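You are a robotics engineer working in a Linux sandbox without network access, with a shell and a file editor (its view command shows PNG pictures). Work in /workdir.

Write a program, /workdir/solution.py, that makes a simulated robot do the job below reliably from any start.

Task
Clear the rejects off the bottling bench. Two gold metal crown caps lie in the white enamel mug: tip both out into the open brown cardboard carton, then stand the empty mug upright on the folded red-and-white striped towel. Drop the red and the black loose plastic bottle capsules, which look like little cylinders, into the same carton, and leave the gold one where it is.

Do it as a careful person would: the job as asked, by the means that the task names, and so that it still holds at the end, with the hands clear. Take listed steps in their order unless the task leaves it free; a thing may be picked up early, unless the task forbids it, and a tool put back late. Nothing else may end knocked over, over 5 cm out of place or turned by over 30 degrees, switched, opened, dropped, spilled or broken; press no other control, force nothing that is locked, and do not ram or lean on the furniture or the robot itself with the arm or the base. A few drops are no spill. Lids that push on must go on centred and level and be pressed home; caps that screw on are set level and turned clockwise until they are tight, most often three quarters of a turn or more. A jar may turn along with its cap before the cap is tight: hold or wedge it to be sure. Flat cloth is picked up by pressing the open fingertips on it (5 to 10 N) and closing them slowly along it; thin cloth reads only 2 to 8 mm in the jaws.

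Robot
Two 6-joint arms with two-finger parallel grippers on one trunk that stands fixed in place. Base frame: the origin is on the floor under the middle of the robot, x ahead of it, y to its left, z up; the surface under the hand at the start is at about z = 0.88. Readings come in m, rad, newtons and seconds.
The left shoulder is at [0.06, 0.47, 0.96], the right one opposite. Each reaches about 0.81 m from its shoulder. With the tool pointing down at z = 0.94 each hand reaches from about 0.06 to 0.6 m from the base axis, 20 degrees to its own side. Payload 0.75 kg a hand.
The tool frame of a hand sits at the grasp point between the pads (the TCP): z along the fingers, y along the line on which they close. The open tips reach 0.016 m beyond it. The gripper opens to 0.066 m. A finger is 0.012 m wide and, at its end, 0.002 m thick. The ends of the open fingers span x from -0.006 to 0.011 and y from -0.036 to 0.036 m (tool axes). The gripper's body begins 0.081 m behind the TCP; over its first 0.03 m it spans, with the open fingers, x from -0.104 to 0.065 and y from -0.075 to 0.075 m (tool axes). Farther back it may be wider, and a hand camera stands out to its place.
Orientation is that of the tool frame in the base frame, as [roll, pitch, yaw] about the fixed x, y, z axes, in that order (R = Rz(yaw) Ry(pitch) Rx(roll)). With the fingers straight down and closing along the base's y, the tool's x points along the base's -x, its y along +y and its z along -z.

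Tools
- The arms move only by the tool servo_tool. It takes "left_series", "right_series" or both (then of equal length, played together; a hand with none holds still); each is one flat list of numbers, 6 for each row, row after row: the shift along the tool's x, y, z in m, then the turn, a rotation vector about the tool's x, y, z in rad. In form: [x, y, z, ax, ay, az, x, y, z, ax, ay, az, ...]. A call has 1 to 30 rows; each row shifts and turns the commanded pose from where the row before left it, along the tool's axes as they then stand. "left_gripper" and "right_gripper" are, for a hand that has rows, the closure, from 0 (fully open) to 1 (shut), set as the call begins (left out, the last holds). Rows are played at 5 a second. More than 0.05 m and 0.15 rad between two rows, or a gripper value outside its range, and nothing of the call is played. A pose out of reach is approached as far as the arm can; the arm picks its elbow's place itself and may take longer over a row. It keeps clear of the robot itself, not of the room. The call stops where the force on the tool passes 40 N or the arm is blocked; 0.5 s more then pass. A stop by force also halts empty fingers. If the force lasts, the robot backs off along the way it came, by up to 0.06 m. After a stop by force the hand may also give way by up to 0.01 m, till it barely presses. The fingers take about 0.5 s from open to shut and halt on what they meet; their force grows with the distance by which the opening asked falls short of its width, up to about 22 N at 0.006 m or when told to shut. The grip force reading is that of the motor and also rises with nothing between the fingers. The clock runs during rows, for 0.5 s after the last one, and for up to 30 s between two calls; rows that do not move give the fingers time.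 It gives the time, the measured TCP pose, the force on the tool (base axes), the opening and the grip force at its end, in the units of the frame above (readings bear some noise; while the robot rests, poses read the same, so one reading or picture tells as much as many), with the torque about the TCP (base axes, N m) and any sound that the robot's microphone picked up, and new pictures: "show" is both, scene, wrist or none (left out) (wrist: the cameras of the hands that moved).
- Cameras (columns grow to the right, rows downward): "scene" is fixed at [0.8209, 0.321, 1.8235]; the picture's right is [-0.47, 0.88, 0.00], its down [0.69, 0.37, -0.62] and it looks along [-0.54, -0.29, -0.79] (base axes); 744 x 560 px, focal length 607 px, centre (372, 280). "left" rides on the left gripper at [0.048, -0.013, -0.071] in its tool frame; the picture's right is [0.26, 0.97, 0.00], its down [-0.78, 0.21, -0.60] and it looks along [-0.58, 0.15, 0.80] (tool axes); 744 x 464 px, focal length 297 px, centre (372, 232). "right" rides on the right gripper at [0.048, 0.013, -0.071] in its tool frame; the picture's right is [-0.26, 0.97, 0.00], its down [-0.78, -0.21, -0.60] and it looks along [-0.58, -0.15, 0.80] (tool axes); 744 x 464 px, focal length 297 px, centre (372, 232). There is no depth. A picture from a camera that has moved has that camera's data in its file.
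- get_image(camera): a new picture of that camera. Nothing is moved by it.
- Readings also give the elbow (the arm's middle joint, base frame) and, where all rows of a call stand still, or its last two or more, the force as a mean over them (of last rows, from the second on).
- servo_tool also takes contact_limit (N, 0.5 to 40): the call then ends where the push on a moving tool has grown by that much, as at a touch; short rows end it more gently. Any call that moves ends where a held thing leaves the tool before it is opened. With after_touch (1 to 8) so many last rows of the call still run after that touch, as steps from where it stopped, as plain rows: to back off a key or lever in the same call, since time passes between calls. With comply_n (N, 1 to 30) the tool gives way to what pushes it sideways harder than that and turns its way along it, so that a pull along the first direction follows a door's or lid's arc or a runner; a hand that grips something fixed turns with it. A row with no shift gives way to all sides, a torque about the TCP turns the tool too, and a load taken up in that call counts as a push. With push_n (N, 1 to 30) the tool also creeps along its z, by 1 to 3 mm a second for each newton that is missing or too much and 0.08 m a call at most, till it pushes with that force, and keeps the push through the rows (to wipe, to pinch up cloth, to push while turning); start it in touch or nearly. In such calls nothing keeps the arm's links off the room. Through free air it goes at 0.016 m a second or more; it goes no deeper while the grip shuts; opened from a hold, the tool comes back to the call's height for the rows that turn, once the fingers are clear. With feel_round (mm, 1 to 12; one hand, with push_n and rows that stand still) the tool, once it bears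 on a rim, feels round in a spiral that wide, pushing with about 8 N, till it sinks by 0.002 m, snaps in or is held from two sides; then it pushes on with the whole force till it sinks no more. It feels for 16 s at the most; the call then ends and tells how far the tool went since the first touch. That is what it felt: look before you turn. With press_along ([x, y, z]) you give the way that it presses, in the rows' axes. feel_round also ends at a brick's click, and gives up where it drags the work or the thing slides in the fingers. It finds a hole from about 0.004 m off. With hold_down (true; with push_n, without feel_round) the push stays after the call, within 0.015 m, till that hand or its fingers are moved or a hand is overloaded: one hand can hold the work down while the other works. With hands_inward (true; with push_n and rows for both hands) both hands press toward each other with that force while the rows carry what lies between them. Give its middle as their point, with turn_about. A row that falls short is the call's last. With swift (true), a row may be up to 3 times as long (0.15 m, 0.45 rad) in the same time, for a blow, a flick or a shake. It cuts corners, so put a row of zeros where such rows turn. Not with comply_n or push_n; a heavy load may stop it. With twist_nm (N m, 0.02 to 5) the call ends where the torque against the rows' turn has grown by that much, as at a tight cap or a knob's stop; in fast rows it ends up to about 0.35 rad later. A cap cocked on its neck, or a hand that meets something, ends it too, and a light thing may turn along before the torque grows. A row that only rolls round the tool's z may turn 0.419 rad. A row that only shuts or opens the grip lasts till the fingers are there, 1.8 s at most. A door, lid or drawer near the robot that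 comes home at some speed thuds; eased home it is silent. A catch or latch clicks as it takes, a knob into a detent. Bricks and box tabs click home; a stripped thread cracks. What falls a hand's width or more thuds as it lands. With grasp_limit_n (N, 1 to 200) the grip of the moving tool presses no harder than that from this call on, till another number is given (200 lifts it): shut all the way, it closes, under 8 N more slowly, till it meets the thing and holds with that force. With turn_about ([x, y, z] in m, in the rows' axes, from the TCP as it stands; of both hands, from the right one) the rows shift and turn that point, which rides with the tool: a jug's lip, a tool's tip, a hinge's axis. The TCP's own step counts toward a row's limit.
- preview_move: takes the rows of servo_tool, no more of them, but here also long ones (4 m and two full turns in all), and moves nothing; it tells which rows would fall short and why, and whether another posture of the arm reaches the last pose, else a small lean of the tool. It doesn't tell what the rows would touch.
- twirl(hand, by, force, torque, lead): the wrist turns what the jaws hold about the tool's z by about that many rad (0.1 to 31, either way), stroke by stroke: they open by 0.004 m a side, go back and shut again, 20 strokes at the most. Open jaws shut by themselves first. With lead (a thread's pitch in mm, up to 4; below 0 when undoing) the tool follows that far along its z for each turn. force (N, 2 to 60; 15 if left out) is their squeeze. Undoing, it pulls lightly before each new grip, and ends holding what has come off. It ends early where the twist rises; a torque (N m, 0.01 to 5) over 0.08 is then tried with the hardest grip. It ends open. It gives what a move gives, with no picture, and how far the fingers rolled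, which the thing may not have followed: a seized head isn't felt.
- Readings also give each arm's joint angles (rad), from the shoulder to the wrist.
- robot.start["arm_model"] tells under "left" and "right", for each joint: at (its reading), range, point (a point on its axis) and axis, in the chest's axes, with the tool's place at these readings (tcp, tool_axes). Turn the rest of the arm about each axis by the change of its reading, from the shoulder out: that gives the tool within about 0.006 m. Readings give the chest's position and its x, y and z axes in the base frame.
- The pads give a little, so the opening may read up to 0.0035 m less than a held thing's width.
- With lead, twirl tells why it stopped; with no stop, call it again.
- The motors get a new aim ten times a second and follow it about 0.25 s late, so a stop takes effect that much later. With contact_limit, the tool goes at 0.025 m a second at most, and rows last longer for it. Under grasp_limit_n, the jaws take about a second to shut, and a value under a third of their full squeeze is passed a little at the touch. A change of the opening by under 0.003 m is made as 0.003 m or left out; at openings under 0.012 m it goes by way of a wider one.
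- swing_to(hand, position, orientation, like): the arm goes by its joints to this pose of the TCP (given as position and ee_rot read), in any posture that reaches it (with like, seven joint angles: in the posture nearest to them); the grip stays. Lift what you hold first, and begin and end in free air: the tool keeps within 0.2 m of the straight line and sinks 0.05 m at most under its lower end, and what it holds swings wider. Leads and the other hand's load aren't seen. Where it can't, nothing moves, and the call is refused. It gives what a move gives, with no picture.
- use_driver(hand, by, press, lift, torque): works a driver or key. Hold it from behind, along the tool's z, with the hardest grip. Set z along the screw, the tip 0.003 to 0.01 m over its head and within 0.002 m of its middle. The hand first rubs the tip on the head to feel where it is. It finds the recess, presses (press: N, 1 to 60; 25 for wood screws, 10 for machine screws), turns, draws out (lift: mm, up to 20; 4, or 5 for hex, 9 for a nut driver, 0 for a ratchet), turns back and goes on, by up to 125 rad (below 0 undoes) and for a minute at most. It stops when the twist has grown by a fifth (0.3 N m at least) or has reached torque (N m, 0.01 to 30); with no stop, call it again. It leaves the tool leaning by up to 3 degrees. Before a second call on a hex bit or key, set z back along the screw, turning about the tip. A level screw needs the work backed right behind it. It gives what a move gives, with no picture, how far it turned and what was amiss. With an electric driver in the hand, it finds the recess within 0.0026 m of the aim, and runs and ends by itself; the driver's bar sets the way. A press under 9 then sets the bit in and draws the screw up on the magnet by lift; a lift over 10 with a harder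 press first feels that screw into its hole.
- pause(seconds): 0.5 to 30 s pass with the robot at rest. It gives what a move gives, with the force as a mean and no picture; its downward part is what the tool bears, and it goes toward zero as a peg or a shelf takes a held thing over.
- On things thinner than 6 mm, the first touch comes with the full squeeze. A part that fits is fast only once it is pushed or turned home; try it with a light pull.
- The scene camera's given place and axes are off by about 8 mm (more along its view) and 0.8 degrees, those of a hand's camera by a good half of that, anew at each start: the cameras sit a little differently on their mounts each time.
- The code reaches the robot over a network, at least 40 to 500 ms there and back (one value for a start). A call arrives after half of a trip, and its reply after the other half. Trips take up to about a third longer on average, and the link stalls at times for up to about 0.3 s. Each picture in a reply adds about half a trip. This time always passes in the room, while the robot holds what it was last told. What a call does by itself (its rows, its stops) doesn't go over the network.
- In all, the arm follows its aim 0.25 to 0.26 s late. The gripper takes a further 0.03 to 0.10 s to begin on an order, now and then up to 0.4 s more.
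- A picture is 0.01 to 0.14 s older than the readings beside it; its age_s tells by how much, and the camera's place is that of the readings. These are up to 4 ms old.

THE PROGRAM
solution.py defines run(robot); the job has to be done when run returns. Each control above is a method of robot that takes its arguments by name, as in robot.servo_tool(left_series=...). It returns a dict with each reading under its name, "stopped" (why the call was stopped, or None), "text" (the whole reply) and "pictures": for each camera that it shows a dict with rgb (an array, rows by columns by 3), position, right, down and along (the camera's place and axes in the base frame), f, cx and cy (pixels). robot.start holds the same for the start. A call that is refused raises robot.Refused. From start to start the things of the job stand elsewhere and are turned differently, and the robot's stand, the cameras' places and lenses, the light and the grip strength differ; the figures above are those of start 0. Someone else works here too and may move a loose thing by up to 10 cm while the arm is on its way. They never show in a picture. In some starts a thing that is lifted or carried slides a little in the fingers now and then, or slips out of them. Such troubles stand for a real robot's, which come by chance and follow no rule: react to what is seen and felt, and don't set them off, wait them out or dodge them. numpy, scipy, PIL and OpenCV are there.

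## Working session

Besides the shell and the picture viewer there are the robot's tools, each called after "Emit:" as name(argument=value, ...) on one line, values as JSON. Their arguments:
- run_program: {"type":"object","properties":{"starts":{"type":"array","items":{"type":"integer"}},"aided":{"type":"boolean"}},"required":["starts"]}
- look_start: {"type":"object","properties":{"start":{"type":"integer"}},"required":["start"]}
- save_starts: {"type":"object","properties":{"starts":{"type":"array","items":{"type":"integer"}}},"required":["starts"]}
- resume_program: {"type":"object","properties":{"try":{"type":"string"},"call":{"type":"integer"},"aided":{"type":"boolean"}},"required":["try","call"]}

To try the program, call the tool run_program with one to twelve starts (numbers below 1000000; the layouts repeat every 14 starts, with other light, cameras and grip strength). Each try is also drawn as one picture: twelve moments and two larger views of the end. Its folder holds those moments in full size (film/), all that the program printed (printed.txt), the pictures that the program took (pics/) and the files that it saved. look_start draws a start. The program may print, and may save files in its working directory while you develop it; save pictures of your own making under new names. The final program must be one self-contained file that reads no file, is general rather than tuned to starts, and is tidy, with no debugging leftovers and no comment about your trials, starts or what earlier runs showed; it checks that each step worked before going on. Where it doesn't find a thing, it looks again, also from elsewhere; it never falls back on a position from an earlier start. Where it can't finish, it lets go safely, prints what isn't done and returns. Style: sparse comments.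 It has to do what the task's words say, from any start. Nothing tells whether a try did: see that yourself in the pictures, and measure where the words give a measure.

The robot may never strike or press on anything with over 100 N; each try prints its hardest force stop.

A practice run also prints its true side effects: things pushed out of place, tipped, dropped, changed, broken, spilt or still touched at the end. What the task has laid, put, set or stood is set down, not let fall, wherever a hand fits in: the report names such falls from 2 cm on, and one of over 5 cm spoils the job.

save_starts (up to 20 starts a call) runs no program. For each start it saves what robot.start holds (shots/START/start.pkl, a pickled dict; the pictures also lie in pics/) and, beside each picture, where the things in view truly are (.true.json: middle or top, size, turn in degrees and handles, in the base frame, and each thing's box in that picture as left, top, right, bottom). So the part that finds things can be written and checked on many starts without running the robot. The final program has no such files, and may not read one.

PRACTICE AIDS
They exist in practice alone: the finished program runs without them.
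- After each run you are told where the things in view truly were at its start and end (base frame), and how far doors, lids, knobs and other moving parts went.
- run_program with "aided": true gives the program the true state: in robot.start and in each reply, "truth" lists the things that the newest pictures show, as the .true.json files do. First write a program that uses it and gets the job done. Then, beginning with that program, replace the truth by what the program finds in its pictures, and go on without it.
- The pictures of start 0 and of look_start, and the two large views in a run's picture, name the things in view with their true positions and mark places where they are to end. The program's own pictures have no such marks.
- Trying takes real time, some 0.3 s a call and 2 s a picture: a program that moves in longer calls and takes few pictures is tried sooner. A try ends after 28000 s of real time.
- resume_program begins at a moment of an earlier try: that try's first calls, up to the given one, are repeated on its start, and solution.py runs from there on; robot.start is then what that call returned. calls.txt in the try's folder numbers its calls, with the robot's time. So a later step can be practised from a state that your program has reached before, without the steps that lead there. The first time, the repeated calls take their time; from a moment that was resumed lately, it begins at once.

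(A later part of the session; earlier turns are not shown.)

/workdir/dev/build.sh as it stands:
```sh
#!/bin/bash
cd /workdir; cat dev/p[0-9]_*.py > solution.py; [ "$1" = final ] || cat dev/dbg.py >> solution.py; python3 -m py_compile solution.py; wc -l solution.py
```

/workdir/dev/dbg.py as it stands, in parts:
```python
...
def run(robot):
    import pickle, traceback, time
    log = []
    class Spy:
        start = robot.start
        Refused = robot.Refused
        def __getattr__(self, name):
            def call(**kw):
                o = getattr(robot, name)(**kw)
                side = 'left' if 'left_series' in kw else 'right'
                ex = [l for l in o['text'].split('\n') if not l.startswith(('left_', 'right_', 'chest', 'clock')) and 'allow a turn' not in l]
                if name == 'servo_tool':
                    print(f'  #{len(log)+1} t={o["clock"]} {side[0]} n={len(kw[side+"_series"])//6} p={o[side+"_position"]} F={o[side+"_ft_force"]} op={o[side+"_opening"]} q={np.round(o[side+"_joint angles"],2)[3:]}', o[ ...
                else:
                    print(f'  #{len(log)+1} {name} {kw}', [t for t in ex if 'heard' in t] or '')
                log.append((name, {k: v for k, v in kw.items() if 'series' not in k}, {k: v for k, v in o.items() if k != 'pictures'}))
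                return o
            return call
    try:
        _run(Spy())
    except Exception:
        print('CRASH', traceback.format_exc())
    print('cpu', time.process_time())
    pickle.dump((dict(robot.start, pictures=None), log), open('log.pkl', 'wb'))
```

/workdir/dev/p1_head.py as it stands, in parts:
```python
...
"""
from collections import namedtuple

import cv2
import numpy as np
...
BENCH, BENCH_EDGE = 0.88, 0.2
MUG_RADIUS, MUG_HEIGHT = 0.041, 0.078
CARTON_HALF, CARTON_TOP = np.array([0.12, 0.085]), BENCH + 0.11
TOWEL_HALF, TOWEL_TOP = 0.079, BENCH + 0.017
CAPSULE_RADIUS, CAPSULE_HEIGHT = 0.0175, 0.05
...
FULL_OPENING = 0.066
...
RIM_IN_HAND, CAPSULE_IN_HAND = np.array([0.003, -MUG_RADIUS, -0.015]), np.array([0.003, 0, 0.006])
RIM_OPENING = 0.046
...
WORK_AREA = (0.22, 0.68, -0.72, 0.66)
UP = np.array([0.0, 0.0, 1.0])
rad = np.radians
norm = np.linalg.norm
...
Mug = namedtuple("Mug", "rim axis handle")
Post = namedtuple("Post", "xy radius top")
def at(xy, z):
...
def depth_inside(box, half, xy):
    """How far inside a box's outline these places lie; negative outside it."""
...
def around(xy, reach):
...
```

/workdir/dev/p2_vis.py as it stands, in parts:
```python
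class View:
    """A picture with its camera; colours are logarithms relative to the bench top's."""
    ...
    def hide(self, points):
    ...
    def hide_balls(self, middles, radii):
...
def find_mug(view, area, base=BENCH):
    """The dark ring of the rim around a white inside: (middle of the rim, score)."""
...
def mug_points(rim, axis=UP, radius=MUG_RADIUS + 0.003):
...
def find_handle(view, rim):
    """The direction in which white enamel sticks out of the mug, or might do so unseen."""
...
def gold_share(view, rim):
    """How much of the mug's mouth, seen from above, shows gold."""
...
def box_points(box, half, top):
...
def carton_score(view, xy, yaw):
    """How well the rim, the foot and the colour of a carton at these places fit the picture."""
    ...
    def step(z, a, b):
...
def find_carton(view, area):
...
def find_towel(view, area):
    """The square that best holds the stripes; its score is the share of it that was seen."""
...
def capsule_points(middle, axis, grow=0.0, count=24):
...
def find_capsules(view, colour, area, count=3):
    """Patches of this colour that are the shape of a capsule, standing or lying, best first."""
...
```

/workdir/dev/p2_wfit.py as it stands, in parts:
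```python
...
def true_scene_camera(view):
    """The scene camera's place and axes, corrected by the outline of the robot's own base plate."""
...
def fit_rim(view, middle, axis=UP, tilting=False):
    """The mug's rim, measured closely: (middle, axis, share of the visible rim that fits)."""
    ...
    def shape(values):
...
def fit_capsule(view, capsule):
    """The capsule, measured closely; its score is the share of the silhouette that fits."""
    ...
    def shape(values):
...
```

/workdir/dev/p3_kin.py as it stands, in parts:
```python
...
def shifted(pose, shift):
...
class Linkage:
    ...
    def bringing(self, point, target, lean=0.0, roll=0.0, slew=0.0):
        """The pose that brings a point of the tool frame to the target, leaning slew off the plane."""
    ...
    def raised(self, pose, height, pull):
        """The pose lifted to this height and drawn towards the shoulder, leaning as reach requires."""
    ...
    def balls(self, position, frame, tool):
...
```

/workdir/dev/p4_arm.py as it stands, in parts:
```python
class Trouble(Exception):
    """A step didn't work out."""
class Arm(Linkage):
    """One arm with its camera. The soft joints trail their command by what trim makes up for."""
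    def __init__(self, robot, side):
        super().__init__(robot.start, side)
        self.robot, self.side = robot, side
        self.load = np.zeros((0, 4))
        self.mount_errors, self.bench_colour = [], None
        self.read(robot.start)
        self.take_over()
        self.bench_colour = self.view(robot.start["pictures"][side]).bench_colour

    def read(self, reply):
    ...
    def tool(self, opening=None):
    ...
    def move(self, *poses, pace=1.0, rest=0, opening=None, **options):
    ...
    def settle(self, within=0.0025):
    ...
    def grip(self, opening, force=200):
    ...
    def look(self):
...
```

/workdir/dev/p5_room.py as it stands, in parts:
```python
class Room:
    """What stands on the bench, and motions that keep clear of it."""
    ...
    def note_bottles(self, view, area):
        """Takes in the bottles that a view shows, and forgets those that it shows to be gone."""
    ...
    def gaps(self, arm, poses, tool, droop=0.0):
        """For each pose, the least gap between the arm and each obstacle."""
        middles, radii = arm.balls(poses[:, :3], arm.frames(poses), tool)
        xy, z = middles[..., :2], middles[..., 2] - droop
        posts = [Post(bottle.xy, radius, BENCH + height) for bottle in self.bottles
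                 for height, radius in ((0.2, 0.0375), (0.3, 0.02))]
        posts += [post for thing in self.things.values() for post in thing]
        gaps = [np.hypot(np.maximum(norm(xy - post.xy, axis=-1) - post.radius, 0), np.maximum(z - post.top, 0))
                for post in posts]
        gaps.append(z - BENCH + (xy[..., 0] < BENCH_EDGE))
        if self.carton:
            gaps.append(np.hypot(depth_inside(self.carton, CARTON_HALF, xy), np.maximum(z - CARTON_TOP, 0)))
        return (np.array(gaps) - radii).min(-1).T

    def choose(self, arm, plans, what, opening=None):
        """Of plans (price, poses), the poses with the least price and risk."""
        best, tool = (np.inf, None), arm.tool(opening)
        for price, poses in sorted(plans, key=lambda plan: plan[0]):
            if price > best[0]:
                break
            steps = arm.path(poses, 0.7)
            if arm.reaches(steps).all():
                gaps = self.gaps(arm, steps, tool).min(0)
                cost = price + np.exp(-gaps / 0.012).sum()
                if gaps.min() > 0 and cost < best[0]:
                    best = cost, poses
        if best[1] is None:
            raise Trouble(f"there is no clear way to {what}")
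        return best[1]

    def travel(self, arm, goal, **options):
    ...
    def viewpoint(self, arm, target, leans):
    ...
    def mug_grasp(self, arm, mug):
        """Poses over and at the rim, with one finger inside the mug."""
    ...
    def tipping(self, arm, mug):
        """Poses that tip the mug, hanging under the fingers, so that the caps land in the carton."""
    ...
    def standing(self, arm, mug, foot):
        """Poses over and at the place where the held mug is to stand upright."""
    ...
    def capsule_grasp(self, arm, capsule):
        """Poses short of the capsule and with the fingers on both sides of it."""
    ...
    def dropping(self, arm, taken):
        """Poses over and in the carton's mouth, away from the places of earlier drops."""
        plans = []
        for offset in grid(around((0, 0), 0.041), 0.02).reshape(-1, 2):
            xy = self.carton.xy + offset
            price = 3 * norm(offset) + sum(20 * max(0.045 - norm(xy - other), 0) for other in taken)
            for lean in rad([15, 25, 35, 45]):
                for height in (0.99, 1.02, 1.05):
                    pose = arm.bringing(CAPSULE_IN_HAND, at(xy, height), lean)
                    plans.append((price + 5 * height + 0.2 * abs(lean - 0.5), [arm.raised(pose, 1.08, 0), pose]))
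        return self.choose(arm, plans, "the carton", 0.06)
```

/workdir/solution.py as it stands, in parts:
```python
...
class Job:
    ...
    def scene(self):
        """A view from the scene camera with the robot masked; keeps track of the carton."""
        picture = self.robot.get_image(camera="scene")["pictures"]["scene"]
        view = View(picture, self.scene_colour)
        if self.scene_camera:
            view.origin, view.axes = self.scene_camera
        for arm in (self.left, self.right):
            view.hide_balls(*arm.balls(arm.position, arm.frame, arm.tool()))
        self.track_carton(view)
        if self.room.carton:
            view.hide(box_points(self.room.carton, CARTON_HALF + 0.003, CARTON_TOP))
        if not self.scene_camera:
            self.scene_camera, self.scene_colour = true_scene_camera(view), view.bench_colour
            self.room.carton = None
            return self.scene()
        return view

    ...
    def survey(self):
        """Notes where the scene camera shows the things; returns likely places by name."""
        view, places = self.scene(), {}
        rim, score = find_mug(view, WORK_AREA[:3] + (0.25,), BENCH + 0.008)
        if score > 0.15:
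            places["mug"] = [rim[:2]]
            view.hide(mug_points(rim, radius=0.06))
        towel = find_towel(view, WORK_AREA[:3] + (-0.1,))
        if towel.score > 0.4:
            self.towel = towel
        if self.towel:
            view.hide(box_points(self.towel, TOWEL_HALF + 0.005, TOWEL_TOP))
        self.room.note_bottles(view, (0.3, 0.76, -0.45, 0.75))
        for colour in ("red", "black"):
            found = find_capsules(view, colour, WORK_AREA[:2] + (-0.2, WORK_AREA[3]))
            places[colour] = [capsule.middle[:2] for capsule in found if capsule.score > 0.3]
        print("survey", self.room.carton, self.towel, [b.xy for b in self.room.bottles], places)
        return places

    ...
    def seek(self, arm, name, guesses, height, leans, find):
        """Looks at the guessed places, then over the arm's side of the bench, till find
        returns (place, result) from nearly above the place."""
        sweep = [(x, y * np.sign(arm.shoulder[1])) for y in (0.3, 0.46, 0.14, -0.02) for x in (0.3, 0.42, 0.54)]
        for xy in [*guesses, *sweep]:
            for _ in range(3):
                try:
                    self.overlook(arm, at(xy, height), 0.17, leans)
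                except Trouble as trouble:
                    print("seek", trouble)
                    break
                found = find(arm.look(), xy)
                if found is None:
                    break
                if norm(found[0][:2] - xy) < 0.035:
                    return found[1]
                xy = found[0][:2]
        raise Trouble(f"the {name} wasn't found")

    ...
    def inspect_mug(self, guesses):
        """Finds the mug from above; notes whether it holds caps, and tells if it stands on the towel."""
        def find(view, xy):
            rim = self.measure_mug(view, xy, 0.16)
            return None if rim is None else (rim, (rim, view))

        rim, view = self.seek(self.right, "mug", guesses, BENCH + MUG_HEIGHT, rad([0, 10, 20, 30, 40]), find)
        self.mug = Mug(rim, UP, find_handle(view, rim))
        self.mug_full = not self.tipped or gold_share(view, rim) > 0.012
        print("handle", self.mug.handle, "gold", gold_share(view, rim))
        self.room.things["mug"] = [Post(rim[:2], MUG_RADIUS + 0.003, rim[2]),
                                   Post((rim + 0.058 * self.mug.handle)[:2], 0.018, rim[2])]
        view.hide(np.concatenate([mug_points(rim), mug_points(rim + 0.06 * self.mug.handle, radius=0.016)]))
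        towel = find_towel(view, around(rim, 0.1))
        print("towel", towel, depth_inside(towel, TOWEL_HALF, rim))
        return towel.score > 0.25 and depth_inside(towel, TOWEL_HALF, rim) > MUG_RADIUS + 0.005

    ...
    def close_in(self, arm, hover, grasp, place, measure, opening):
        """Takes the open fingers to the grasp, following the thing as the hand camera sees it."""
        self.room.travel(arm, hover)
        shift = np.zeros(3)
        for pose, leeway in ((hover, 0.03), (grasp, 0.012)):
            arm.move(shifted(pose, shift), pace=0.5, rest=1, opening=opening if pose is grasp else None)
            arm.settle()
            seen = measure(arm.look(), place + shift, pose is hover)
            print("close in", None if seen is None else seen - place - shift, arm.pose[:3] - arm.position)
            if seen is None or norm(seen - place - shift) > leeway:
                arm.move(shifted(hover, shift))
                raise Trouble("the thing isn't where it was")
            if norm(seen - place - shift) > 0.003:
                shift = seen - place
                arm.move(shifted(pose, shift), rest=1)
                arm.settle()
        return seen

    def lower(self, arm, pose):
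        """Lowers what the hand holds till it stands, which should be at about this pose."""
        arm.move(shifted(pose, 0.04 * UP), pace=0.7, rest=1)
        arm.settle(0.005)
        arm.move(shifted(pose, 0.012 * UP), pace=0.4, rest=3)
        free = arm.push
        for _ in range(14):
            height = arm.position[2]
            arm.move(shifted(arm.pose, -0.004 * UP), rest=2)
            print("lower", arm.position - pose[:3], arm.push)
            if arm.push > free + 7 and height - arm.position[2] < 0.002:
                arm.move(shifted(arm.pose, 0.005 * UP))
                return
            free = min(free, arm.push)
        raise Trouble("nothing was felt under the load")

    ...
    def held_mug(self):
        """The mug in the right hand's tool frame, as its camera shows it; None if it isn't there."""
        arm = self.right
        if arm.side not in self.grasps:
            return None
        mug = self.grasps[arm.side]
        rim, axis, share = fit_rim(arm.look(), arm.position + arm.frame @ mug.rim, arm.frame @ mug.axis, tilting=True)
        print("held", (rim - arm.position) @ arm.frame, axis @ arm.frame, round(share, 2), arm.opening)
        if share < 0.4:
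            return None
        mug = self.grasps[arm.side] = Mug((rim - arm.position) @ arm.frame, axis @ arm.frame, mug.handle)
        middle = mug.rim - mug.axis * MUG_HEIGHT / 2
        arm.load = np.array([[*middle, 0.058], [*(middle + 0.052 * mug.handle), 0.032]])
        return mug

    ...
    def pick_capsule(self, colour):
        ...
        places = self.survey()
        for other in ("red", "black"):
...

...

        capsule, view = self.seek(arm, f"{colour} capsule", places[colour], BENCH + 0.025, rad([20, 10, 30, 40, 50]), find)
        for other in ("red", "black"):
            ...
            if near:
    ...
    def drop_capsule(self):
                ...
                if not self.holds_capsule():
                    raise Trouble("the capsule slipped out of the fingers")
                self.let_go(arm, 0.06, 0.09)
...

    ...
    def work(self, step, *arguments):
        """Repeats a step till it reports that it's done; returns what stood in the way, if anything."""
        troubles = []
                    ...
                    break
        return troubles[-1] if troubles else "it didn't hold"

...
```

```bash
cd /workdir/dev; python3 - <<'E'
p='/workdir/dev/p5_room.py';s=open(p).read()
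s=s.replace('''        return (np.array(gaps) - radii).min(-1).T
''','''        return (np.array(gaps) - radii).min(-1).T

    def risk(self, gaps):
        berth = np.where(np.arange(gaps.shape[-1]) < 2 * len(self.bottles), 0.018, 0.012)
        return np.exp(-gaps / berth).sum()
''')
s=s.replace("cost = price + np.exp(-gaps / 0.012).sum()","cost = price + self.risk(gaps)")
s=s.replace('''            for lean in rad([15, 25, 35, 45]):
                for height in (0.99, 1.02, 1.05):
                    pose = arm.bringing(CAPSULE_IN_HAND, at(xy, height), lean)
                    plans.append((price + 5 * height + 0.2 * abs(lean - 0.5), [arm.raised(pose, 1.08, 0), pose]))
''','''            for lean, roll, height in product(rad([25, 40]), rad([0, -50, 50]), (0.99, 1.02, 1.05)):
                pose = arm.bringing(CAPSULE_IN_HAND, at(xy, height), lean, roll)
                plans.append((price + 5 * height + 0.2 * (lean + abs(roll)), [arm.raised(pose, 1.08, 0), pose]))
''')
open(p,'w').write(s)
p='/workdir/dev/p1_head.py';s=open(p).read()
s=s.replace("from collections import namedtuple\n","from collections import namedtuple\nfrom itertools import product\n")
open(p,'w').write(s)
E
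cat > p6_job.py <<'E'
class Job:
    def __init__(self, robot):
        self.robot, self.room = robot, Room()
        self.left, self.right = Arm(robot, "left"), Arm(robot, "right")
        self.scene_camera = self.scene_colour = self.towel = None
        self.mug, self.mug_full, self.tipped = None, True, False
        self.drops = []

    # Looking

    def scene(self):
        """A view from the scene camera with the robot masked; keeps track of the carton."""
        view = View(self.robot.get_image(camera="scene")["pictures"]["scene"], self.scene_colour)
        if self.scene_camera:
            view.origin, view.axes = self.scene_camera
        for arm in (self.left, self.right):
            view.hide_balls(*arm.balls(arm.position, arm.frame, arm.tool()))
        self.track_carton(view)
        if self.room.carton:
            view.hide(box_points(self.room.carton, CARTON_HALF + 0.003, CARTON_TOP))
        if not self.scene_camera:
            self.scene_camera, self.scene_colour = true_scene_camera(view), view.bench_colour
            self.room.carton = None
            return self.scene()
        return view

    def track_carton(self, view):
        known = self.room.carton
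        if known and carton_score(view, known.xy, known.yaw) > 0.75 * known.score:
            return
        found = find_carton(view, around(known.xy, 0.12) if known else (0.24, 0.66, -0.3, 0.4))
        print("carton", found)
        if found.score > 0.4:
            self.room.carton = found

    def carton_stayed(self):
        before = self.room.carton
        self.scene()
        return norm(self.room.carton.xy - before.xy) < 0.012 and abs(np.sin(self.room.carton.yaw - before.yaw)) < 0.15

    def survey(self):
        """Notes where the scene camera shows the things; returns likely places by name."""
        view, places = self.scene(), {"mug": []}
        rim, score = find_mug(view, WORK_AREA[:3] + (0.25,), BENCH + 0.008)
        if score > 0.15:
            places["mug"].append(rim[:2])
            view.hide(mug_points(rim, radius=0.06))
        towel = find_towel(view, WORK_AREA[:3] + (-0.1,))
        if towel.score > 0.4:
            self.towel = towel
        if self.towel:
            view.hide(box_points(self.towel, TOWEL_HALF + 0.005, TOWEL_TOP))
        self.room.note_bottles(view, (0.3, 0.76, -0.45, 0.75))
        for colour in ("red", "black"):
            found = find_capsules(view, colour, WORK_AREA[:2] + (-0.2, WORK_AREA[3]))
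            places[colour] = [capsule.middle[:2] for capsule in found if capsule.score > 0.3]
        print("survey", self.towel, np.array([b.xy for b in self.room.bottles]).round(3).tolist(), places)
        return places

    def seek(self, arm, name, guesses, height, leans, find):
        """Looks at the guessed places, then over the arm's side of the bench, till find
        returns (place, result) from nearly above the place."""
        sweep = [(x, y * np.sign(arm.shoulder[1])) for y in (0.3, 0.46, 0.14, -0.02) for x in (0.3, 0.42, 0.54)]
        for xy in [*guesses, *sweep]:
            for _ in range(3):
                try:
                    self.room.travel(arm, self.room.viewpoint(arm, at(xy, height), leans), rest=1, opening=FULL_OPENING)
                except Trouble as trouble:
                    print("seek", trouble)
                    break
                found = find(arm.look(), xy)
                if found is None:
                    break
                if norm(found[0][:2] - xy) < 0.035:
                    return found[1]
                xy = found[0][:2]
        raise Trouble(f"the {name} wasn't found")

    def measure_mug(self, view, xy, reach):
        rim, score = find_mug(view, around(xy, reach), BENCH + 0.008)
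        if score > 0.4:
            rim, _, share = fit_rim(view, rim)
            print("mug", rim, round(score, 2), round(share, 2), view.origin)
            if share > 0.55:
                return rim
        return None

    def inspect_mug(self, guesses):
        """Finds the mug from above; notes whether it holds caps, and tells if it stands on the towel."""
        def find(view, xy):
            rim = self.measure_mug(view, xy, 0.16)
            return None if rim is None else (rim, (rim, view))

        rim, view = self.seek(self.right, "mug", guesses, BENCH + MUG_HEIGHT, rad([0, 10, 20, 30, 40]), find)
        self.mug = Mug(rim, UP, find_handle(view, rim))
        self.mug_full = not self.tipped or gold_share(view, rim) > 0.012
        print("handle", self.mug.handle, "gold", gold_share(view, rim))
        self.room.things["mug"] = [Post(rim[:2], MUG_RADIUS + 0.003, rim[2]),
                                   Post((rim + 0.058 * self.mug.handle)[:2], 0.018, rim[2])]
        view.hide(np.concatenate([mug_points(rim), mug_points(rim + 0.06 * self.mug.handle, radius=0.016)]))
        towel = find_towel(view, around(rim, 0.1))
        print("towel", towel, depth_inside(towel, TOWEL_HALF, rim))
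        return towel.score > 0.2 and depth_inside(towel, TOWEL_HALF, rim) > MUG_RADIUS + 0.003

    # Handling

    def close_in(self, arm, hover, grasp, place, measure, opening):
        """Takes the open fingers to the grasp, following the thing as the hand camera sees it."""
        self.room.travel(arm, hover, rest=1)
        shift = np.zeros(3)
        for pose, within, leeway in ((hover, 0.006, 0.03), (grasp, 0.003, 0.014)):
            if pose is grasp:
                arm.move(shifted(pose, shift), pace=0.5, rest=1, opening=opening)
            arm.settle(within)
            seen = measure(arm.look(), place + shift, pose is hover)
            print("close in", None if seen is None else seen - place - shift, arm.pose[:3] - arm.position)
            if seen is None or norm(seen - place - shift) > leeway:
                arm.move(shifted(hover, shift))
                raise Trouble("the thing isn't where it was")
            shift = seen - place
            arm.pose = shifted(pose, shift)
            arm.settle(within)
        return seen

    def lower(self, arm, pose):
        """Lowers what the hand holds till it stands, which should be at about this pose."""
        arm.move(shifted(pose, 0.04 * UP), pace=0.7, rest=1)
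        arm.settle(0.005)
        arm.move(shifted(pose, 0.012 * UP), pace=0.4, rest=3)
        free = arm.push
        for _ in range(14):
            height = arm.position[2]
            arm.move(shifted(arm.pose, -0.004 * UP), rest=2)
            print("lower", arm.position - pose[:3], arm.push)
            if arm.push > free + 7 and height - arm.position[2] < 0.002:
                arm.move(shifted(arm.pose, 0.005 * UP))
                return
            free = min(free, arm.push)
        raise Trouble("nothing was felt under the load")

    def let_go(self, arm, opening, rise):
        arm.grip(opening)
        arm.held, arm.load = None, np.zeros((0, 4))
        arm.move(arm.raised(arm.pose, arm.position[2] + rise, 0), pace=0.6)

    def park(self, arm):
        self.room.travel(arm, np.r_[0.27, 0.58 * np.sign(arm.shoulder[1]), 1.14, 0.1, 0, 0])

    # The mug

    def held_mug(self):
        """The mug in the right hand's tool frame, as its camera shows it; None if it isn't there."""
        arm, mug = self.right, self.right.held
        if mug is None:
            return None
        rim, axis, share = fit_rim(arm.look(), arm.position + arm.frame @ mug.rim, arm.frame @ mug.axis, tilting=True)
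        print("held", (rim - arm.position) @ arm.frame, axis @ arm.frame, round(share, 2), arm.opening)
        if share < 0.4:
            return None
        mug = arm.held = Mug((rim - arm.position) @ arm.frame, axis @ arm.frame, mug.handle)
        middle = mug.rim - mug.axis * MUG_HEIGHT / 2
        arm.load = np.array([[*middle, 0.058], [*(middle + 0.052 * mug.handle), 0.032]])
        return mug

    def pick_mug(self):
        arm, mug = self.right, self.mug
        self.room.things["mug"] = self.room.things["mug"][1:]
        hover, grasp = self.room.mug_grasp(arm, mug)
        print("grasp", grasp)

        def measure(view, place, afar):
            if afar:
                return self.measure_mug(view, place, 0.05)
            place, _, share = fit_rim(view, place)
            print("mug", place, round(share, 2), view.origin)
            return place if share > 0.45 else None

        place = self.close_in(arm, hover, grasp, mug.rim, measure, RIM_OPENING)
        arm.grip(0)
        del self.room.things["mug"]
        rim, axis = (place - arm.position) @ arm.frame, arm.frame[2] * [1, 0, 1]
        rim[1] = RIM_IN_HAND[1]
        arm.held = Mug(rim, axis / norm(axis), mug.handle @ arm.frame)
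        arm.move(arm.raised(arm.pose, arm.pose[2] + 0.07, 0), pace=0.5, rest=1)

    def tip_mug(self, mug):
        arm = self.right
        ready, first, *poses = self.room.tipping(arm, mug)
        self.room.travel(arm, ready, pace=0.8)
        arm.move(first, pace=0.6, rest=1)
        arm.settle(0.006)
        try:
            if self.carton_stayed():
                print("tip", np.array(poses), self.room.carton)
                arm.move(*poses, pace=0.4, rest=4)
                self.tipped, self.mug_full = True, False
        finally:
            arm.move(*[pose for pose in poses[::-1] if pose[3] < arm.pose[3]], first, ready)

    def set_mug_down(self, pose, foot):
        self.lower(self.right, pose)
        self.let_go(self.right, 0.04, 0.07)
        self.mug = Mug(foot + MUG_HEIGHT * UP, UP, self.mug.handle)
        self.room.things["mug"] = [Post(foot[:2], 0.075, self.mug.rim[2])]

    def stand_mug(self, mug):
        arm, foot = self.right, at(self.towel.xy, TOWEL_TOP)
        above, pose = self.room.standing(arm, mug, foot)
        if norm(arm.pose[:3] - above[:3]) > 0.015:
            self.room.travel(arm, above, rest=1)
            return
        seen = find_towel(self.scene(), around(foot, 0.12))
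        print("towel", seen, self.towel)
        if seen.score > 0.25 and norm(seen.xy - self.towel.xy) > 0.02:
            self.towel = seen
        else:
            self.set_mug_down(pose, foot)

    def clear_mug(self):
        mug = self.held_mug()
        if mug is None:
            if self.right.held:
                self.let_go(self.right, 0.04, 0.05)
            guesses = [self.mug.rim[:2]] if self.mug else self.survey()["mug"]
            if self.inspect_mug(guesses) and not self.mug_full:
                return True
            self.pick_mug()
        elif self.mug_full:
            self.tip_mug(mug)
        else:
            self.stand_mug(mug)
        return False

    def put_mug_back(self):
        mug = self.held_mug()
        if mug:
            foot = self.mug.rim - MUG_HEIGHT * UP
            above, pose = self.room.standing(self.right, mug, foot)
            self.room.travel(self.right, above)
            self.set_mug_down(pose, foot)

    # The capsules

    def measure_capsule(self, view, colour, xy, reach):
        area = np.clip(around(xy, reach), np.repeat(WORK_AREA[::2], 2), np.repeat(WORK_AREA[1::2], 2))
        for rough in find_capsules(view, colour, area):
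            capsule = fit_capsule(view, rough)
            print(colour, rough.middle, rough.axis, round(rough.score, 2), capsule.middle, round(capsule.score, 2))
            if (rough.score > 0.55 and capsule.score > 0.6 and abs(capsule.middle[2] - rough.middle[2]) < 0.025
                    and depth_inside(self.room.carton, CARTON_HALF, capsule.middle) < 0):
                return capsule
        return None

    def pick_capsule(self, colour):
        arm, places = self.left, self.survey()
        for other in ("red", "black"):
            self.room.things[other] = [Post(xy, 0.022, BENCH + CAPSULE_HEIGHT) for xy in places[other][:1]]

        def find(view, xy):
            capsule = self.measure_capsule(view, colour, xy, 0.2)
            return capsule and (capsule.middle, (capsule, view))

        capsule, view = self.seek(arm, f"{colour} capsule", places[colour], BENCH + 0.025, rad([20, 10, 30, 40, 50]), find)
        for other in ("red", "black"):
            near = capsule if other == colour else self.measure_capsule(view, other, capsule.middle, 0.15)
            if near:
                self.room.things[other] = [Post(near.middle[:2], 0.022, BENCH + CAPSULE_HEIGHT)]
                view.hide(capsule_points(near.middle, near.axis, 0.004))
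        del self.room.things[colour]
        view.hide(box_points(self.room.carton, CARTON_HALF + 0.012, CARTON_TOP))
        self.room.note_bottles(view, around(capsule.middle, 0.22))
        print("bottles", np.array([b.xy for b in self.room.bottles]).round(3).tolist())
        hover, grasp = self.room.capsule_grasp(arm, capsule)
        print("grasp", grasp)

        def measure(view, place, afar):
            if afar:
                seen = self.measure_capsule(view, colour, place, 0.05)
                return seen and seen.middle
            seen = fit_capsule(view, capsule._replace(middle=place))
            print(colour, seen.middle, round(seen.score, 2))
            return seen.middle if seen.score > 0.5 else None

        self.close_in(arm, hover, grasp, capsule.middle, measure, FULL_OPENING)
        arm.grip(0, force=10)
        arm.held, arm.load = capsule, np.array([[*CAPSULE_IN_HAND, 0.031]])
        arm.move(shifted(arm.pose, 0.05 * UP), pace=0.6, rest=1)

    def holds_capsule(self):
        return self.left.held is not None and 0.02 < self.left.opening < 0.055

    def drop_capsule(self):
        arm = self.left
        above, pose = self.room.dropping(arm, self.drops)
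        self.room.travel(arm, above, rest=1)
        if not self.carton_stayed():
            return False
        arm.move(pose, pace=0.7, rest=1)
        print("drop", pose, arm.position, arm.opening)
        if not self.holds_capsule():
            raise Trouble("the capsule slipped out of the fingers")
        self.drops.append(arm.position[:2])
        self.let_go(arm, 0.06, 0.09)
        return True

    def clear_capsule(self, colour):
        if self.holds_capsule():
            return self.drop_capsule()
        if self.left.held:
            self.let_go(self.left, FULL_OPENING, 0.05)
        self.pick_capsule(colour)
        return False

    # The whole job

    def work(self, step, *arguments):
        """Repeats a step till it reports that it's done; returns what stood in the way, if anything."""
        troubles = []
        for _ in range(24):
            try:
                if step(*arguments):
                    return None
            except Trouble as trouble:
                print("trouble:", trouble)
                troubles.append(str(trouble))
                if len(troubles) > 4:
                    break
        return troubles[-1] if troubles else "it didn't hold"

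    def run(self):
        self.scene()
        self.park(self.left)
        print("RESULT mug:", self.work(self.clear_mug))
        self.put_mug_back()
        self.park(self.right)
        for colour in ("red", "black"):
            print("RESULT", colour, self.work(self.clear_capsule, colour))
        self.park(self.left)


def run(robot):
    Job(robot).run()
E
sed -i 's/        self.load = np.zeros((0, 4))/        self.held, self.load = None, np.zeros((0, 4))/' p4_arm.py
cat >> dbg.py <<'E'
    print('\n' * 3 + '=' * 900)
E
sed -i "s/    print('cpu', time.process_time())/    print('cpu', time.process_time())/" dbg.py; ./build.sh
```

```text
1222 solution.py
```

Emit:
run_program(starts=[4,3], aided=true)

```text
start 4: the program ran to its end; ended at 345 s after 274 calls; force stops 0; side effects: none; picture: runs/008_start4/film.png
truly, at the start (base frame, m): enamel mug middle [0.45, -0.171, 0.92], turned -90.0 degrees; empty waste carton middle [0.365, 0.07, 0.935], turned 86.0 degrees; crown cap middle [0.45, -0.173, 0.887], turned -90.0 degrees; folded tea towel middle [0.446, -0.424, 0.888], turned -151.0 degrees; shrink capsule middle [0.387, 0.257, 0.905], turned -52.0 degrees; shrink capsule middle [0.5, 0.428, 0.905], turned 145.0 degrees; corked bottle middle [0.64, 0.574, 1.03], turned -90.0 degrees; shrink capsule middle [0.64, 0.414, 0.905], turned -90.0 degrees; corked bottle middle [0.625, 0.244, 1.03], turned -90.0 degrees; wooden box lid middle [0.64, -0.506, 0.885], turned -90.0 degrees
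truly, at the end (base frame, m): enamel mug middle [0.44, -0.415, 0.937], turned 158.0 degrees; empty waste carton middle [0.365, 0.07, 0.935], turned 86.0 degrees; crown cap middle [0.298, 0.048, 0.887], turned -124.0 degrees; crown cap middle [0.321, 0.071, 0.887], turned 93.0 degrees; folded tea towel middle [0.446, -0.424, 0.888], turned -151.0 degrees; shrink capsule middle [0.363, 0.075, 0.909], turned -47.0 degrees; shrink capsule middle [0.376, 0.157, 0.902], turned -173.0 degrees; corked bottle middle [0.64, 0.574, 1.03], turned -90.0 degrees
truly, parts that move: ribbon drawer slides from 0 (shut) to 315 (open) mm: 0 at the start, 0 to 0 on the way, 0 at the end; sprung label roller slides from 0 (shut) to 22 (open) mm: -0 at the start, -0 to -0 on the way, -0 at the end; labeller roller arm turns from 0 (shut) to 52 (open) degrees: 0 at the start, 0 to 0 on the way, 0 at the end
7, -10.4] op=0.066 q=[2.06 0.   0.65 0.  ]  
  #261 t=319.5 l n=2 p=[0.4677, 0.4335, 0.9674] F=[1.9, 1.6, -10.1] op=0.066 q=[ 2.05 -0.    0.67  0.  ]  
  #262 t=321.3 l n=6 p=[0.4989, 0.428, 0.9232] F=[-11.3, 2.0, 2.0] op=0.066 q=[ 2.03 -0.01  0.51  0.01]  
  #263 t=322.2 l n=2 p=[0.5039, 0.427, 0.9159] F=[-5.1, -1.2, 4.4] op=0.066 q=[ 2.03 -0.01  0.48  0.01]  
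  #264 t=323.2 l n=2 p=[0.5031, 0.4284, 0.9143] F=[2.8, -1.9, 5.7] op=0.066 q=[ 2.04  0.    0.46 -0.  ]  
  #265 t=324.2 l n=2 p=[0.5016, 0.4309, 0.9111] F=[2.5, -0.1, 5.8] op=0.066 q=[ 2.05 -0.01  0.45  0.01]  
  #266 get_image {'camera': 'left'} 
black [0.5   0.43  0.906] 0.97
close in [-0.001  0.001  0.001] [-0.001 -0.002  0.001]
  #267 t=328.1 l n=6 p=[0.5013, 0.4308, 0.9098] F=[2.2, -0.7, 6.2] op=0.032 q=[ 2.05 -0.01  0.44  0.02]  
  #268 t=329.5 l n=4 p=[0.4968, 0.4313, 0.9427] F=[2.0, -2.3, -10.0] op=0.032 q=[ 1.99 -0.    0.6   0.01]  
  #269 t=334.6 l n=19 p=[0.3822, 0.1157, 1.072] F=[-10.4, 10.3, -3.6] op=0.0315 q=[ 1.43 -0.01  1.17 -0.  ]  
  #270 get_image {'camera': 'scene'} 
  #271 t=336.2 l n=5 p=[0.3845, 0.111, 0.995] F=[0.2, -1.9, 7.2] op=0.0315 q=[ 1.64 -0.    0.9  -0.  ]  
drop [0.384 0.11  0.997 0.436 0.    0.   ] [0.385 0.111 0.995] 0.0315
  #272 t=339.1 l n=6 p=[0.3848, 0.1111, 0.9947] F=[5.5, -6.1, 4.3] op=0.0605 q=[ 1.64 -0.01  0.9  -0.  ]  
  #273 t=340.6 l n=5 p=[0.3854, 0.1107, 1.059] F=[-0.3, 0.6, -7.3] op=0.0605 q=[ 1.42 -0.02  1.16  0.01]  
RESULT black None
  #274 t=345.0 l n=19 p=[0.2667, 0.5793, 1.1339] F=[-7.4, -5.0, -11.0] op=0.0605 q=[ 1.76  0.01  1.72 -0.  ]  
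cpu 15.807208317



====================================================================================================================================================================================================================================================================================================================================================================================================================================================================================================================================================================================================================================================================================================================================================================================================================================================================================================================================

start 3: the program ran to its end; ended at 527 s after 388 calls; force stops 0; side effects: none; picture: runs/008_start3/film.png
truly, at the start (base frame, m): enamel mug middle [0.4, -0.183, 0.92], turned -90.0 degrees; empty waste carton middle [0.52, 0.069, 0.935], turned 168.0 degrees; crown cap middle [0.4, -0.151, 0.887], turned -90.0 degrees; crown cap middle [0.4, -0.185, 0.887], turned -90.0 degrees; folded tea towel middle [0.346, -0.461, 0.888], turned 41.0 degrees; shrink capsule middle [0.378, 0.236, 0.905], turned -104.0 degrees; shrink capsule middle [0.41, 0.321, 0.905], turned 47.0 degrees; corked bottle middle [0.59, 0.562, 1.03], turned -90.0 degrees; shrink capsule middle [0.59, 0.402, 0.905], turned -90.0 degrees; wooden box lid middle [0.59, -0.518, 0.885], turned -90.0 degrees; corked bottle middle [0.575, 0.232, 1.03], turned -90.0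 degrees; new cork middle [0.582, 0.667, 0.908], turned -34.0 degrees; new cork middle [0.582, 0.712, 0.908], turned -87.0 degrees; juice bottle middle [0.59, -0.188, 0.995], turned -90.0 degrees
truly, at the end (base frame, m): enamel mug middle [0.336, -0.452, 0.937], turned 143.0 degrees; empty waste carton middle [0.52, 0.069, 0.935], turned 168.0 degrees; crown cap middle [0.582, 0.113, 0.887], turned 41.0 degrees; crown cap middle [0.555, 0.027, 0.887], turned 98.0 degrees; folded tea towel middle [0.346, -0.461, 0.888], turned 41.0 degrees; shrink capsule middle [0.571, 0.058, 0.902], turned 69.0 degrees; shrink capsule middle [0.498, 0.084, 0.902], turned -21.0 degrees; corked bottle middle [0.59, 0.562, 1.03], turned -90.0 degrees; wooden box lid middle [0.59, -0.518, 0.885], turned -90.0 degrees; shrink capsule middle [0.59, 0.402, 0.905], turned -90.0 degrees; stoppers drawer middle [0.445, -0.69, 0.745], slid to 0.0 (shut 0.0, open 0.315)
truly, parts that move: corks drawer slides from 0 (shut) to 315 (open) mm: 0 at the start, 0 to 0 on the way, 0 at the end; sprung label roller slides from 0 (shut) to 22 (open) mm: -0 at the start, -0 to -0 on the way, -0 at the end; labeller roller arm turns from 0 (shut) to 52 (open) degrees: 0 at the start, 0 to 0 on the way, 0 at the end; labeller turntable turns from 0 (shut) to 360 (open) degrees: 0 at the start, 0 to 0 on the way, 0 at the end; ribbon drawer slides from 0 (shut) to 315 (open) mm: 0 at the start, 0 to 0 on the way, 0 at the end; cloths drawer slides from 0 (shut) to 315 (open) mm: 0 at the start, 0 to 0 on the way, 0 at the end; bottle labeller crank turns from 0 (shut) to 360 (open) degrees: 0 at the start, 0 to 0 on the way, 0 at the end; stoppers drawer slides from 0 (shut) to 315 (open) mm: 0 at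 the start, 0 to 0 on the way, 0 at the end
.5, -2.8] op=0.066 q=[ 2.31 -0.    0.59  0.01]  
  #375 t=500.1 l n=2 p=[0.3765, 0.3415, 0.9586] F=[-2.2, 2.3, -7.1] op=0.066 q=[ 2.31 -0.    0.6   0.01]  
  #376 t=502.0 l n=6 p=[0.4038, 0.3286, 0.9086] F=[-11.0, 4.5, 0.6] op=0.066 q=[ 2.3  0.   0.4 -0. ]  
  #377 t=503.1 l n=2 p=[0.4067, 0.3266, 0.9065] F=[-11.2, 5.7, 1.0] op=0.066 q=[ 2.3   0.    0.4  -0.01]  
  #378 get_image {'camera': 'left'} 
black [0.411 0.332 0.904] 0.57
close in [0.005 0.006 0.003] [-0.001 -0.001  0.001]
  #379 t=504.4 l n=2 p=[0.4134, 0.3368, 0.9103] F=[-7.2, 1.7, -5.2] op=0.066 q=[ 2.28 -0.    0.43  0.  ]  
  #380 t=505.4 l n=2 p=[0.4124, 0.3337, 0.9107] F=[-1.5, 1.8, -1.9] op=0.066 q=[ 2.28 -0.02  0.43  0.01]  
  #381 t=509.5 l n=6 p=[0.4131, 0.333, 0.9115] F=[0.5, 1.2, 0.6] op=0.0316 q=[ 2.27 -0.02  0.42  0.01]  
  #382 t=511.0 l n=4 p=[0.4109, 0.3338, 0.9521] F=[0.5, 0.4, -9.5] op=0.0316 q=[ 2.2  -0.01  0.6   0.01]  
  #383 t=515.0 l n=16 p=[0.4831, 0.0443, 1.0773] F=[-20.0, 19.5, -13.5] op=0.0316 q=[ 0.76 -0.01  1.31  0.  ]  
  #384 get_image {'camera': 'scene'} 
  #385 t=516.9 l n=5 p=[0.4827, 0.0438, 1.0018] F=[2.8, -3.9, 7.0] op=0.0316 q=[ 0.96 -0.01  1.16  0.  ]  
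drop [0.48  0.046 0.997 0.436 0.    0.   ] [0.483 0.044 1.002] 0.0316
  #386 t=519.0 l n=6 p=[0.4829, 0.0441, 0.9999] F=[-3.2, 4.0, 1.5] op=0.0596 q=[ 0.96 -0.01  1.16  0.  ]  
  #387 t=520.8 l n=6 p=[0.4843, 0.0449, 1.0874] F=[-19.3, 20.6, -13.4] op=0.0596 q=[ 0.68 -0.01  1.36  0.  ]  
RESULT black None
  #388 t=526.5 l n=25 p=[0.273, 0.5761, 1.1474] F=[-1.2, -0.9, 2.3] op=0.0596 q=[1.7  0.   1.75 0.  ]  
cpu 35.673539416



====================================================================================================================================================================================================================================================================================================================================================================================================================================================================================================================================================================================================================================================================================================================================================================================================================================================================================================================================
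```

```bash
cd /workdir; grep -v '^  #' runs/008_start4/printed.txt | cut -c1-200 | head -90; echo; grep -v '^  #' runs/008_start3/printed.txt | grep -E 'trouble|RESULT|towel|handle' | cut -c1-230 | head -40
```

```text
carton Box(xy=array([0.363, 0.055]), yaw=np.float64(1.5009831567151233), score=0.7544858978797437)
carton Box(xy=array([0.365, 0.071]), yaw=np.float64(1.509709802975095), score=0.7675060088158678)
survey Box(xy=array([ 0.454, -0.419]), yaw=np.float64(0.5235987755982988), score=0.8232288956642151) [[0.62, 0.246], [0.636, -0.078], [0.64, -0.182], [0.576, 0.622]] {'mug': [array([ 0.456, -0.154])],
mug [ 0.439 -0.149  0.976] 0.86 0.94 [ 0.366 -0.211  1.184]
handle [-0.087 -0.996  0.   ] gold 0.10547366015312536
towel Box(xy=array([ 0.439, -0.149]), yaw=0.0, score=0.0) 0.079
grasp [ 0.403 -0.128  0.961  0.     0.    -0.349]
mug [ 0.44  -0.151  0.964] 0.75 0.86 [ 0.374 -0.163  1.092]
close in [ 0.002 -0.003 -0.012] [-0.001  0.002 -0.001]
mug [ 0.445 -0.157  0.957] 0.8 [ 0.375 -0.163  1.024]
close in [ 0.005 -0.005 -0.006] [ 0.001 -0.    -0.003]
held [ 0.004 -0.039 -0.019] [ 0.059  0.016 -0.998] 0.89 0.0035
tip [[0.372 0.135 1.15  1.658 0.    0.785]
 [0.366 0.124 1.153 1.833 0.    0.785]
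 [0.36  0.112 1.171 2.007 0.    0.785]
 [0.354 0.101 1.188 2.182 0.    0.785]
 [0.349 0.091 1.206 2.356 0.    0.785]] Box(xy=array([0.365, 0.071]), yaw=np.float64(1.509709802975095), score=0.7675060088158678)
held [ 0.005 -0.038 -0.025] [ 0.219  0.035 -0.975] 0.78 0.0032
held [ 0.006 -0.056 -0.001] [ 0.169  0.221 -0.96 ] 0.71 0.0032
held [ 0.004 -0.039 -0.018] [ 0.063  0.021 -0.998] 0.86 0.0032
held [ 0.004 -0.039 -0.018] [ 0.065  0.04  -0.997] 0.69 0.0032
towel Box(xy=array([ 0.454, -0.418]), yaw=np.float64(0.5235987755982988), score=0.6083551049232483) Box(xy=array([ 0.454, -0.419]), yaw=np.float64(0.5235987755982988), score=0.8232288956642151)
lower [-0.001 -0.     0.011] 2.78
lower [-0.001 -0.     0.01 ] 3.13
lower [ 0.    -0.     0.008] 3.31
lower [ 0.    -0.     0.005] 4.03
lower [ 0.001 -0.     0.003] 4.72
lower [ 0.001 -0.     0.   ] 5.15
lower [ 0.001 -0.001 -0.002] 6.59
lower [ 0.001 -0.    -0.003] 17.06
mug [ 0.454 -0.411  0.988] 0.89 0.91 [ 0.394 -0.414  1.197]
handle [-0.906 -0.423  0.   ] gold 0.0
towel Box(xy=array([ 0.446, -0.405]), yaw=np.float64(0.5235987755982988), score=0.19837644696235657) 0.06975468957064258
grasp [ 0.44  -0.372  0.973  0.     0.    -0.175]
mug [ 0.452 -0.413  0.978] 0.82 0.84 [ 0.397 -0.378  1.106]
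close in [-0.002 -0.002 -0.01 ] [-0.    -0.    -0.002]
mug [ 0.452 -0.421  0.972] 0.66 [ 0.393 -0.381  1.033]
close in [ 0.    -0.008 -0.006] [0.    0.001 0.   ]
held [ 0.005 -0.041 -0.016] [ 0.051  0.077 -0.996] 0.78 0.0025
held [ 0.004 -0.036 -0.021] [ 0.029  0.019 -0.999] 0.67 0.0025
towel Box(xy=array([ 0.454, -0.418]), yaw=np.float64(0.5235987755982988), score=0.6838106513023376) Box(xy=array([ 0.454, -0.419]), yaw=np.float64(0.5235987755982988), score=0.8232288956642151)
lower [0.002 0.004 0.011] 5.73
lower [0.002 0.005 0.007] 4.97
lower [0.002 0.004 0.003] 5.92
lower [0.002 0.005 0.002] 17.04
mug [ 0.458 -0.412  0.987] 0.88 0.91 [ 0.398 -0.411  1.187]
handle [-0.985 -0.174  0.   ] gold 0.0
towel Box(xy=array([ 0.448, -0.405]), yaw=np.float64(0.47123889803846897), score=0.18773236870765686) 0.06842135623730927
grasp [ 0.444 -0.373  0.972  0.     0.    -0.175]
mug [ 0.456 -0.414  0.978] 0.77 0.83 [ 0.403 -0.378  1.105]
close in [-0.002 -0.002 -0.009] [-0.003 -0.001 -0.002]
mug [ 0.456 -0.422  0.971] 0.65 [ 0.398 -0.381  1.032]
close in [ 0.    -0.008 -0.006] [ 0.    -0.     0.001]
held [ 0.005 -0.04  -0.015] [ 0.011  0.075 -0.997] 0.76 0.0032
held [ 0.005 -0.036 -0.02 ] [-0.01   0.022 -1.   ] 0.63 0.0032
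towel Box(xy=array([ 0.454, -0.419]), yaw=np.float64(0.5235987755982988), score=0.6970174312591553) Box(xy=array([ 0.454, -0.419]), yaw=np.float64(0.5235987755982988), score=0.8232288956642151)
lower [0.002 0.002 0.013] 5.41
lower [0.004 0.003 0.009] 5.57
lower [0.005 0.003 0.005] 5.18
lower [0.004 0.003 0.002] 14.52
lower [0.004 0.003 0.002] 19.36
mug [ 0.459 -0.413  0.987] 0.88 0.92 [ 0.402 -0.411  1.189]
handle [-0.985  0.174  0.   ] gold 0.0
towel Box(xy=array([ 0.446, -0.406]), yaw=np.float64(0.5235987755982988), score=0.16884250938892365) 0.06619913401508698
grasp [ 0.445 -0.374  0.972  0.     0.    -0.175]
mug [ 0.457 -0.416  0.977] 0.84 0.86 [ 0.403 -0.379  1.098]
close in [-0.002 -0.003 -0.01 ] [-0.001 -0.001  0.005]
mug [ 0.457 -0.424  0.971] 0.67 [ 0.398 -0.382  1.032]
close in [ 0.    -0.008 -0.006] [ 0.001 -0.002 -0.   ]
held [ 0.006 -0.042 -0.017] [ 0.05   0.087 -0.995] 0.78 0.0037
held [ 0.005 -0.036 -0.023] [ 0.029  0.009 -1.   ] 0.58 0.0037
towel Box(xy=array([ 0.454, -0.419]), yaw=np.float64(0.5235987755982988), score=0.7020308971405029) Box(xy=array([ 0.454, -0.419]), yaw=np.float64(0.5235987755982988), score=0.8232288956642151)
lower [0.001 0.002 0.008] 5.53
lower [0.    0.002 0.003] 5.19
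lower [0.001 0.001 0.002] 9.69
lower [0.002 0.002 0.001] 19.55
mug [ 0.457 -0.415  0.987] 0.94 0.92 [ 0.396 -0.415  1.183]
handle [-0.866  0.5    0.   ] gold 0.0
towel Box(xy=array([ 0.448, -0.405]), yaw=np.float64(0.5235987755982988), score=0.1692352592945099) 0.06642135623730926
grasp [ 0.457 -0.374  0.972  0.     0.     0.175]
mug [ 0.456 -0.416  0.978] 0.8 0.86 [ 0.415 -0.367  1.105]
close in [-0.001 -0.001 -0.009] [-0.001  0.003 -0.003]
mug [ 0.455 -0.423  0.971] 0.58 [ 0.413 -0.365  1.032]
close in [-0.001 -0.007 -0.006] [-0.    -0.001  0.001]
held [ 0.004 -0.038 -0.018] [ 0.037  0.005 -0.999] 0.8 0.0037
held [ 0.004 -0.038 -0.016] [ 0.032  0.024 -0.999] 0.74 0.0037
towel Box(xy=array([ 0.454, -0.419]), yaw=np.float64(0.5235987755982988), score=0.6662275195121765) Box(xy=array([ 0.454, -0.419]), yaw=np.float64(0.5235987755982988), score=0.8232288956642151)
lower [0.002 0.004 0.014] 5.34
lower [0.002 0.003 0.01 ] 4.33
lower [0.002 0.004 0.006] 5.07

handle [-0.985  0.174  0.   ] gold 0.08643744030563515
towel Box(xy=array([ 0.403, -0.186]), yaw=0.0, score=0.0) 0.079
towel Box(xy=array([ 0.344, -0.464]), yaw=np.float64(0.6806784082777885), score=0.5919619798660278) Box(xy=array([ 0.351, -0.46 ]), yaw=np.float64(0.7330382858376184), score=0.7395972013473511)
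handle [-0.643 -0.766  0.   ] gold 0.0
towel Box(xy=array([ 0.338, -0.479]), yaw=np.float64(0.7853981633974483), score=0.1800774335861206) 0.06157864376269068
towel Box(xy=array([ 0.347, -0.464]), yaw=np.float64(0.7330382858376184), score=0.3109070658683777) Box(xy=array([ 0.351, -0.46 ]), yaw=np.float64(0.7330382858376184), score=0.7395972013473511)
handle [-0.906 -0.423  0.   ] gold 0.0
towel Box(xy=array([ 0.337, -0.48 ]), yaw=np.float64(0.7853981633974483), score=0.14756999909877777) 0.05857864376269073
towel Box(xy=array([ 0.348, -0.462]), yaw=np.float64(0.7330382858376184), score=0.3861629366874695) Box(xy=array([ 0.351, -0.46 ]), yaw=np.float64(0.7330382858376184), score=0.7395972013473511)
handle [-1.  0.  0.] gold 0.0
towel Box(xy=array([ 0.337, -0.48 ]), yaw=np.float64(0.7853981633974483), score=0.12978814542293549) 0.06500721519126208
towel Box(xy=array([ 0.347, -0.464]), yaw=np.float64(0.7330382858376184), score=0.3150106370449066) Box(xy=array([ 0.351, -0.46 ]), yaw=np.float64(0.7330382858376184), score=0.7395972013473511)
handle [-0.94   0.342  0.   ] gold 0.0
towel Box(xy=array([ 0.336, -0.479]), yaw=np.float64(0.7853981633974483), score=0.13047288358211517) 0.06357864376269075
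towel Box(xy=array([ 0.344, -0.464]), yaw=np.float64(0.6806784082777885), score=0.33073657751083374) Box(xy=array([ 0.351, -0.46 ]), yaw=np.float64(0.7330382858376184), score=0.7395972013473511)
handle [-0.819  0.574  0.   ] gold 0.0
towel Box(xy=array([ 0.337, -0.479]), yaw=np.float64(0.7853981633974483), score=0.16928298771381378) 0.06357864376269066
towel Box(xy=array([ 0.349, -0.461]), yaw=np.float64(0.7330382858376184), score=0.29408347606658936) Box(xy=array([ 0.351, -0.46 ]), yaw=np.float64(0.7330382858376184), score=0.7395972013473511)
handle [-0.819  0.574  0.   ] gold 0.0
towel Box(xy=array([ 0.335, -0.481]), yaw=np.float64(0.8377580409572782), score=0.13729050755500793) 0.06557864376269067
towel Box(xy=array([ 0.346, -0.462]), yaw=np.float64(0.6806784082777885), score=0.33777061104774475) Box(xy=array([ 0.351, -0.46 ]), yaw=np.float64(0.7330382858376184), score=0.7395972013473511)
handle [-0.906  0.423  0.   ] gold 0.0
towel Box(xy=array([ 0.336, -0.48 ]), yaw=np.float64(0.8377580409572782), score=0.13731977343559265) 0.06382864376269066
RESULT mug: it didn't hold
RESULT red None
trouble: the black capsule wasn't found
trouble: the black capsule wasn't found
RESULT black None
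```

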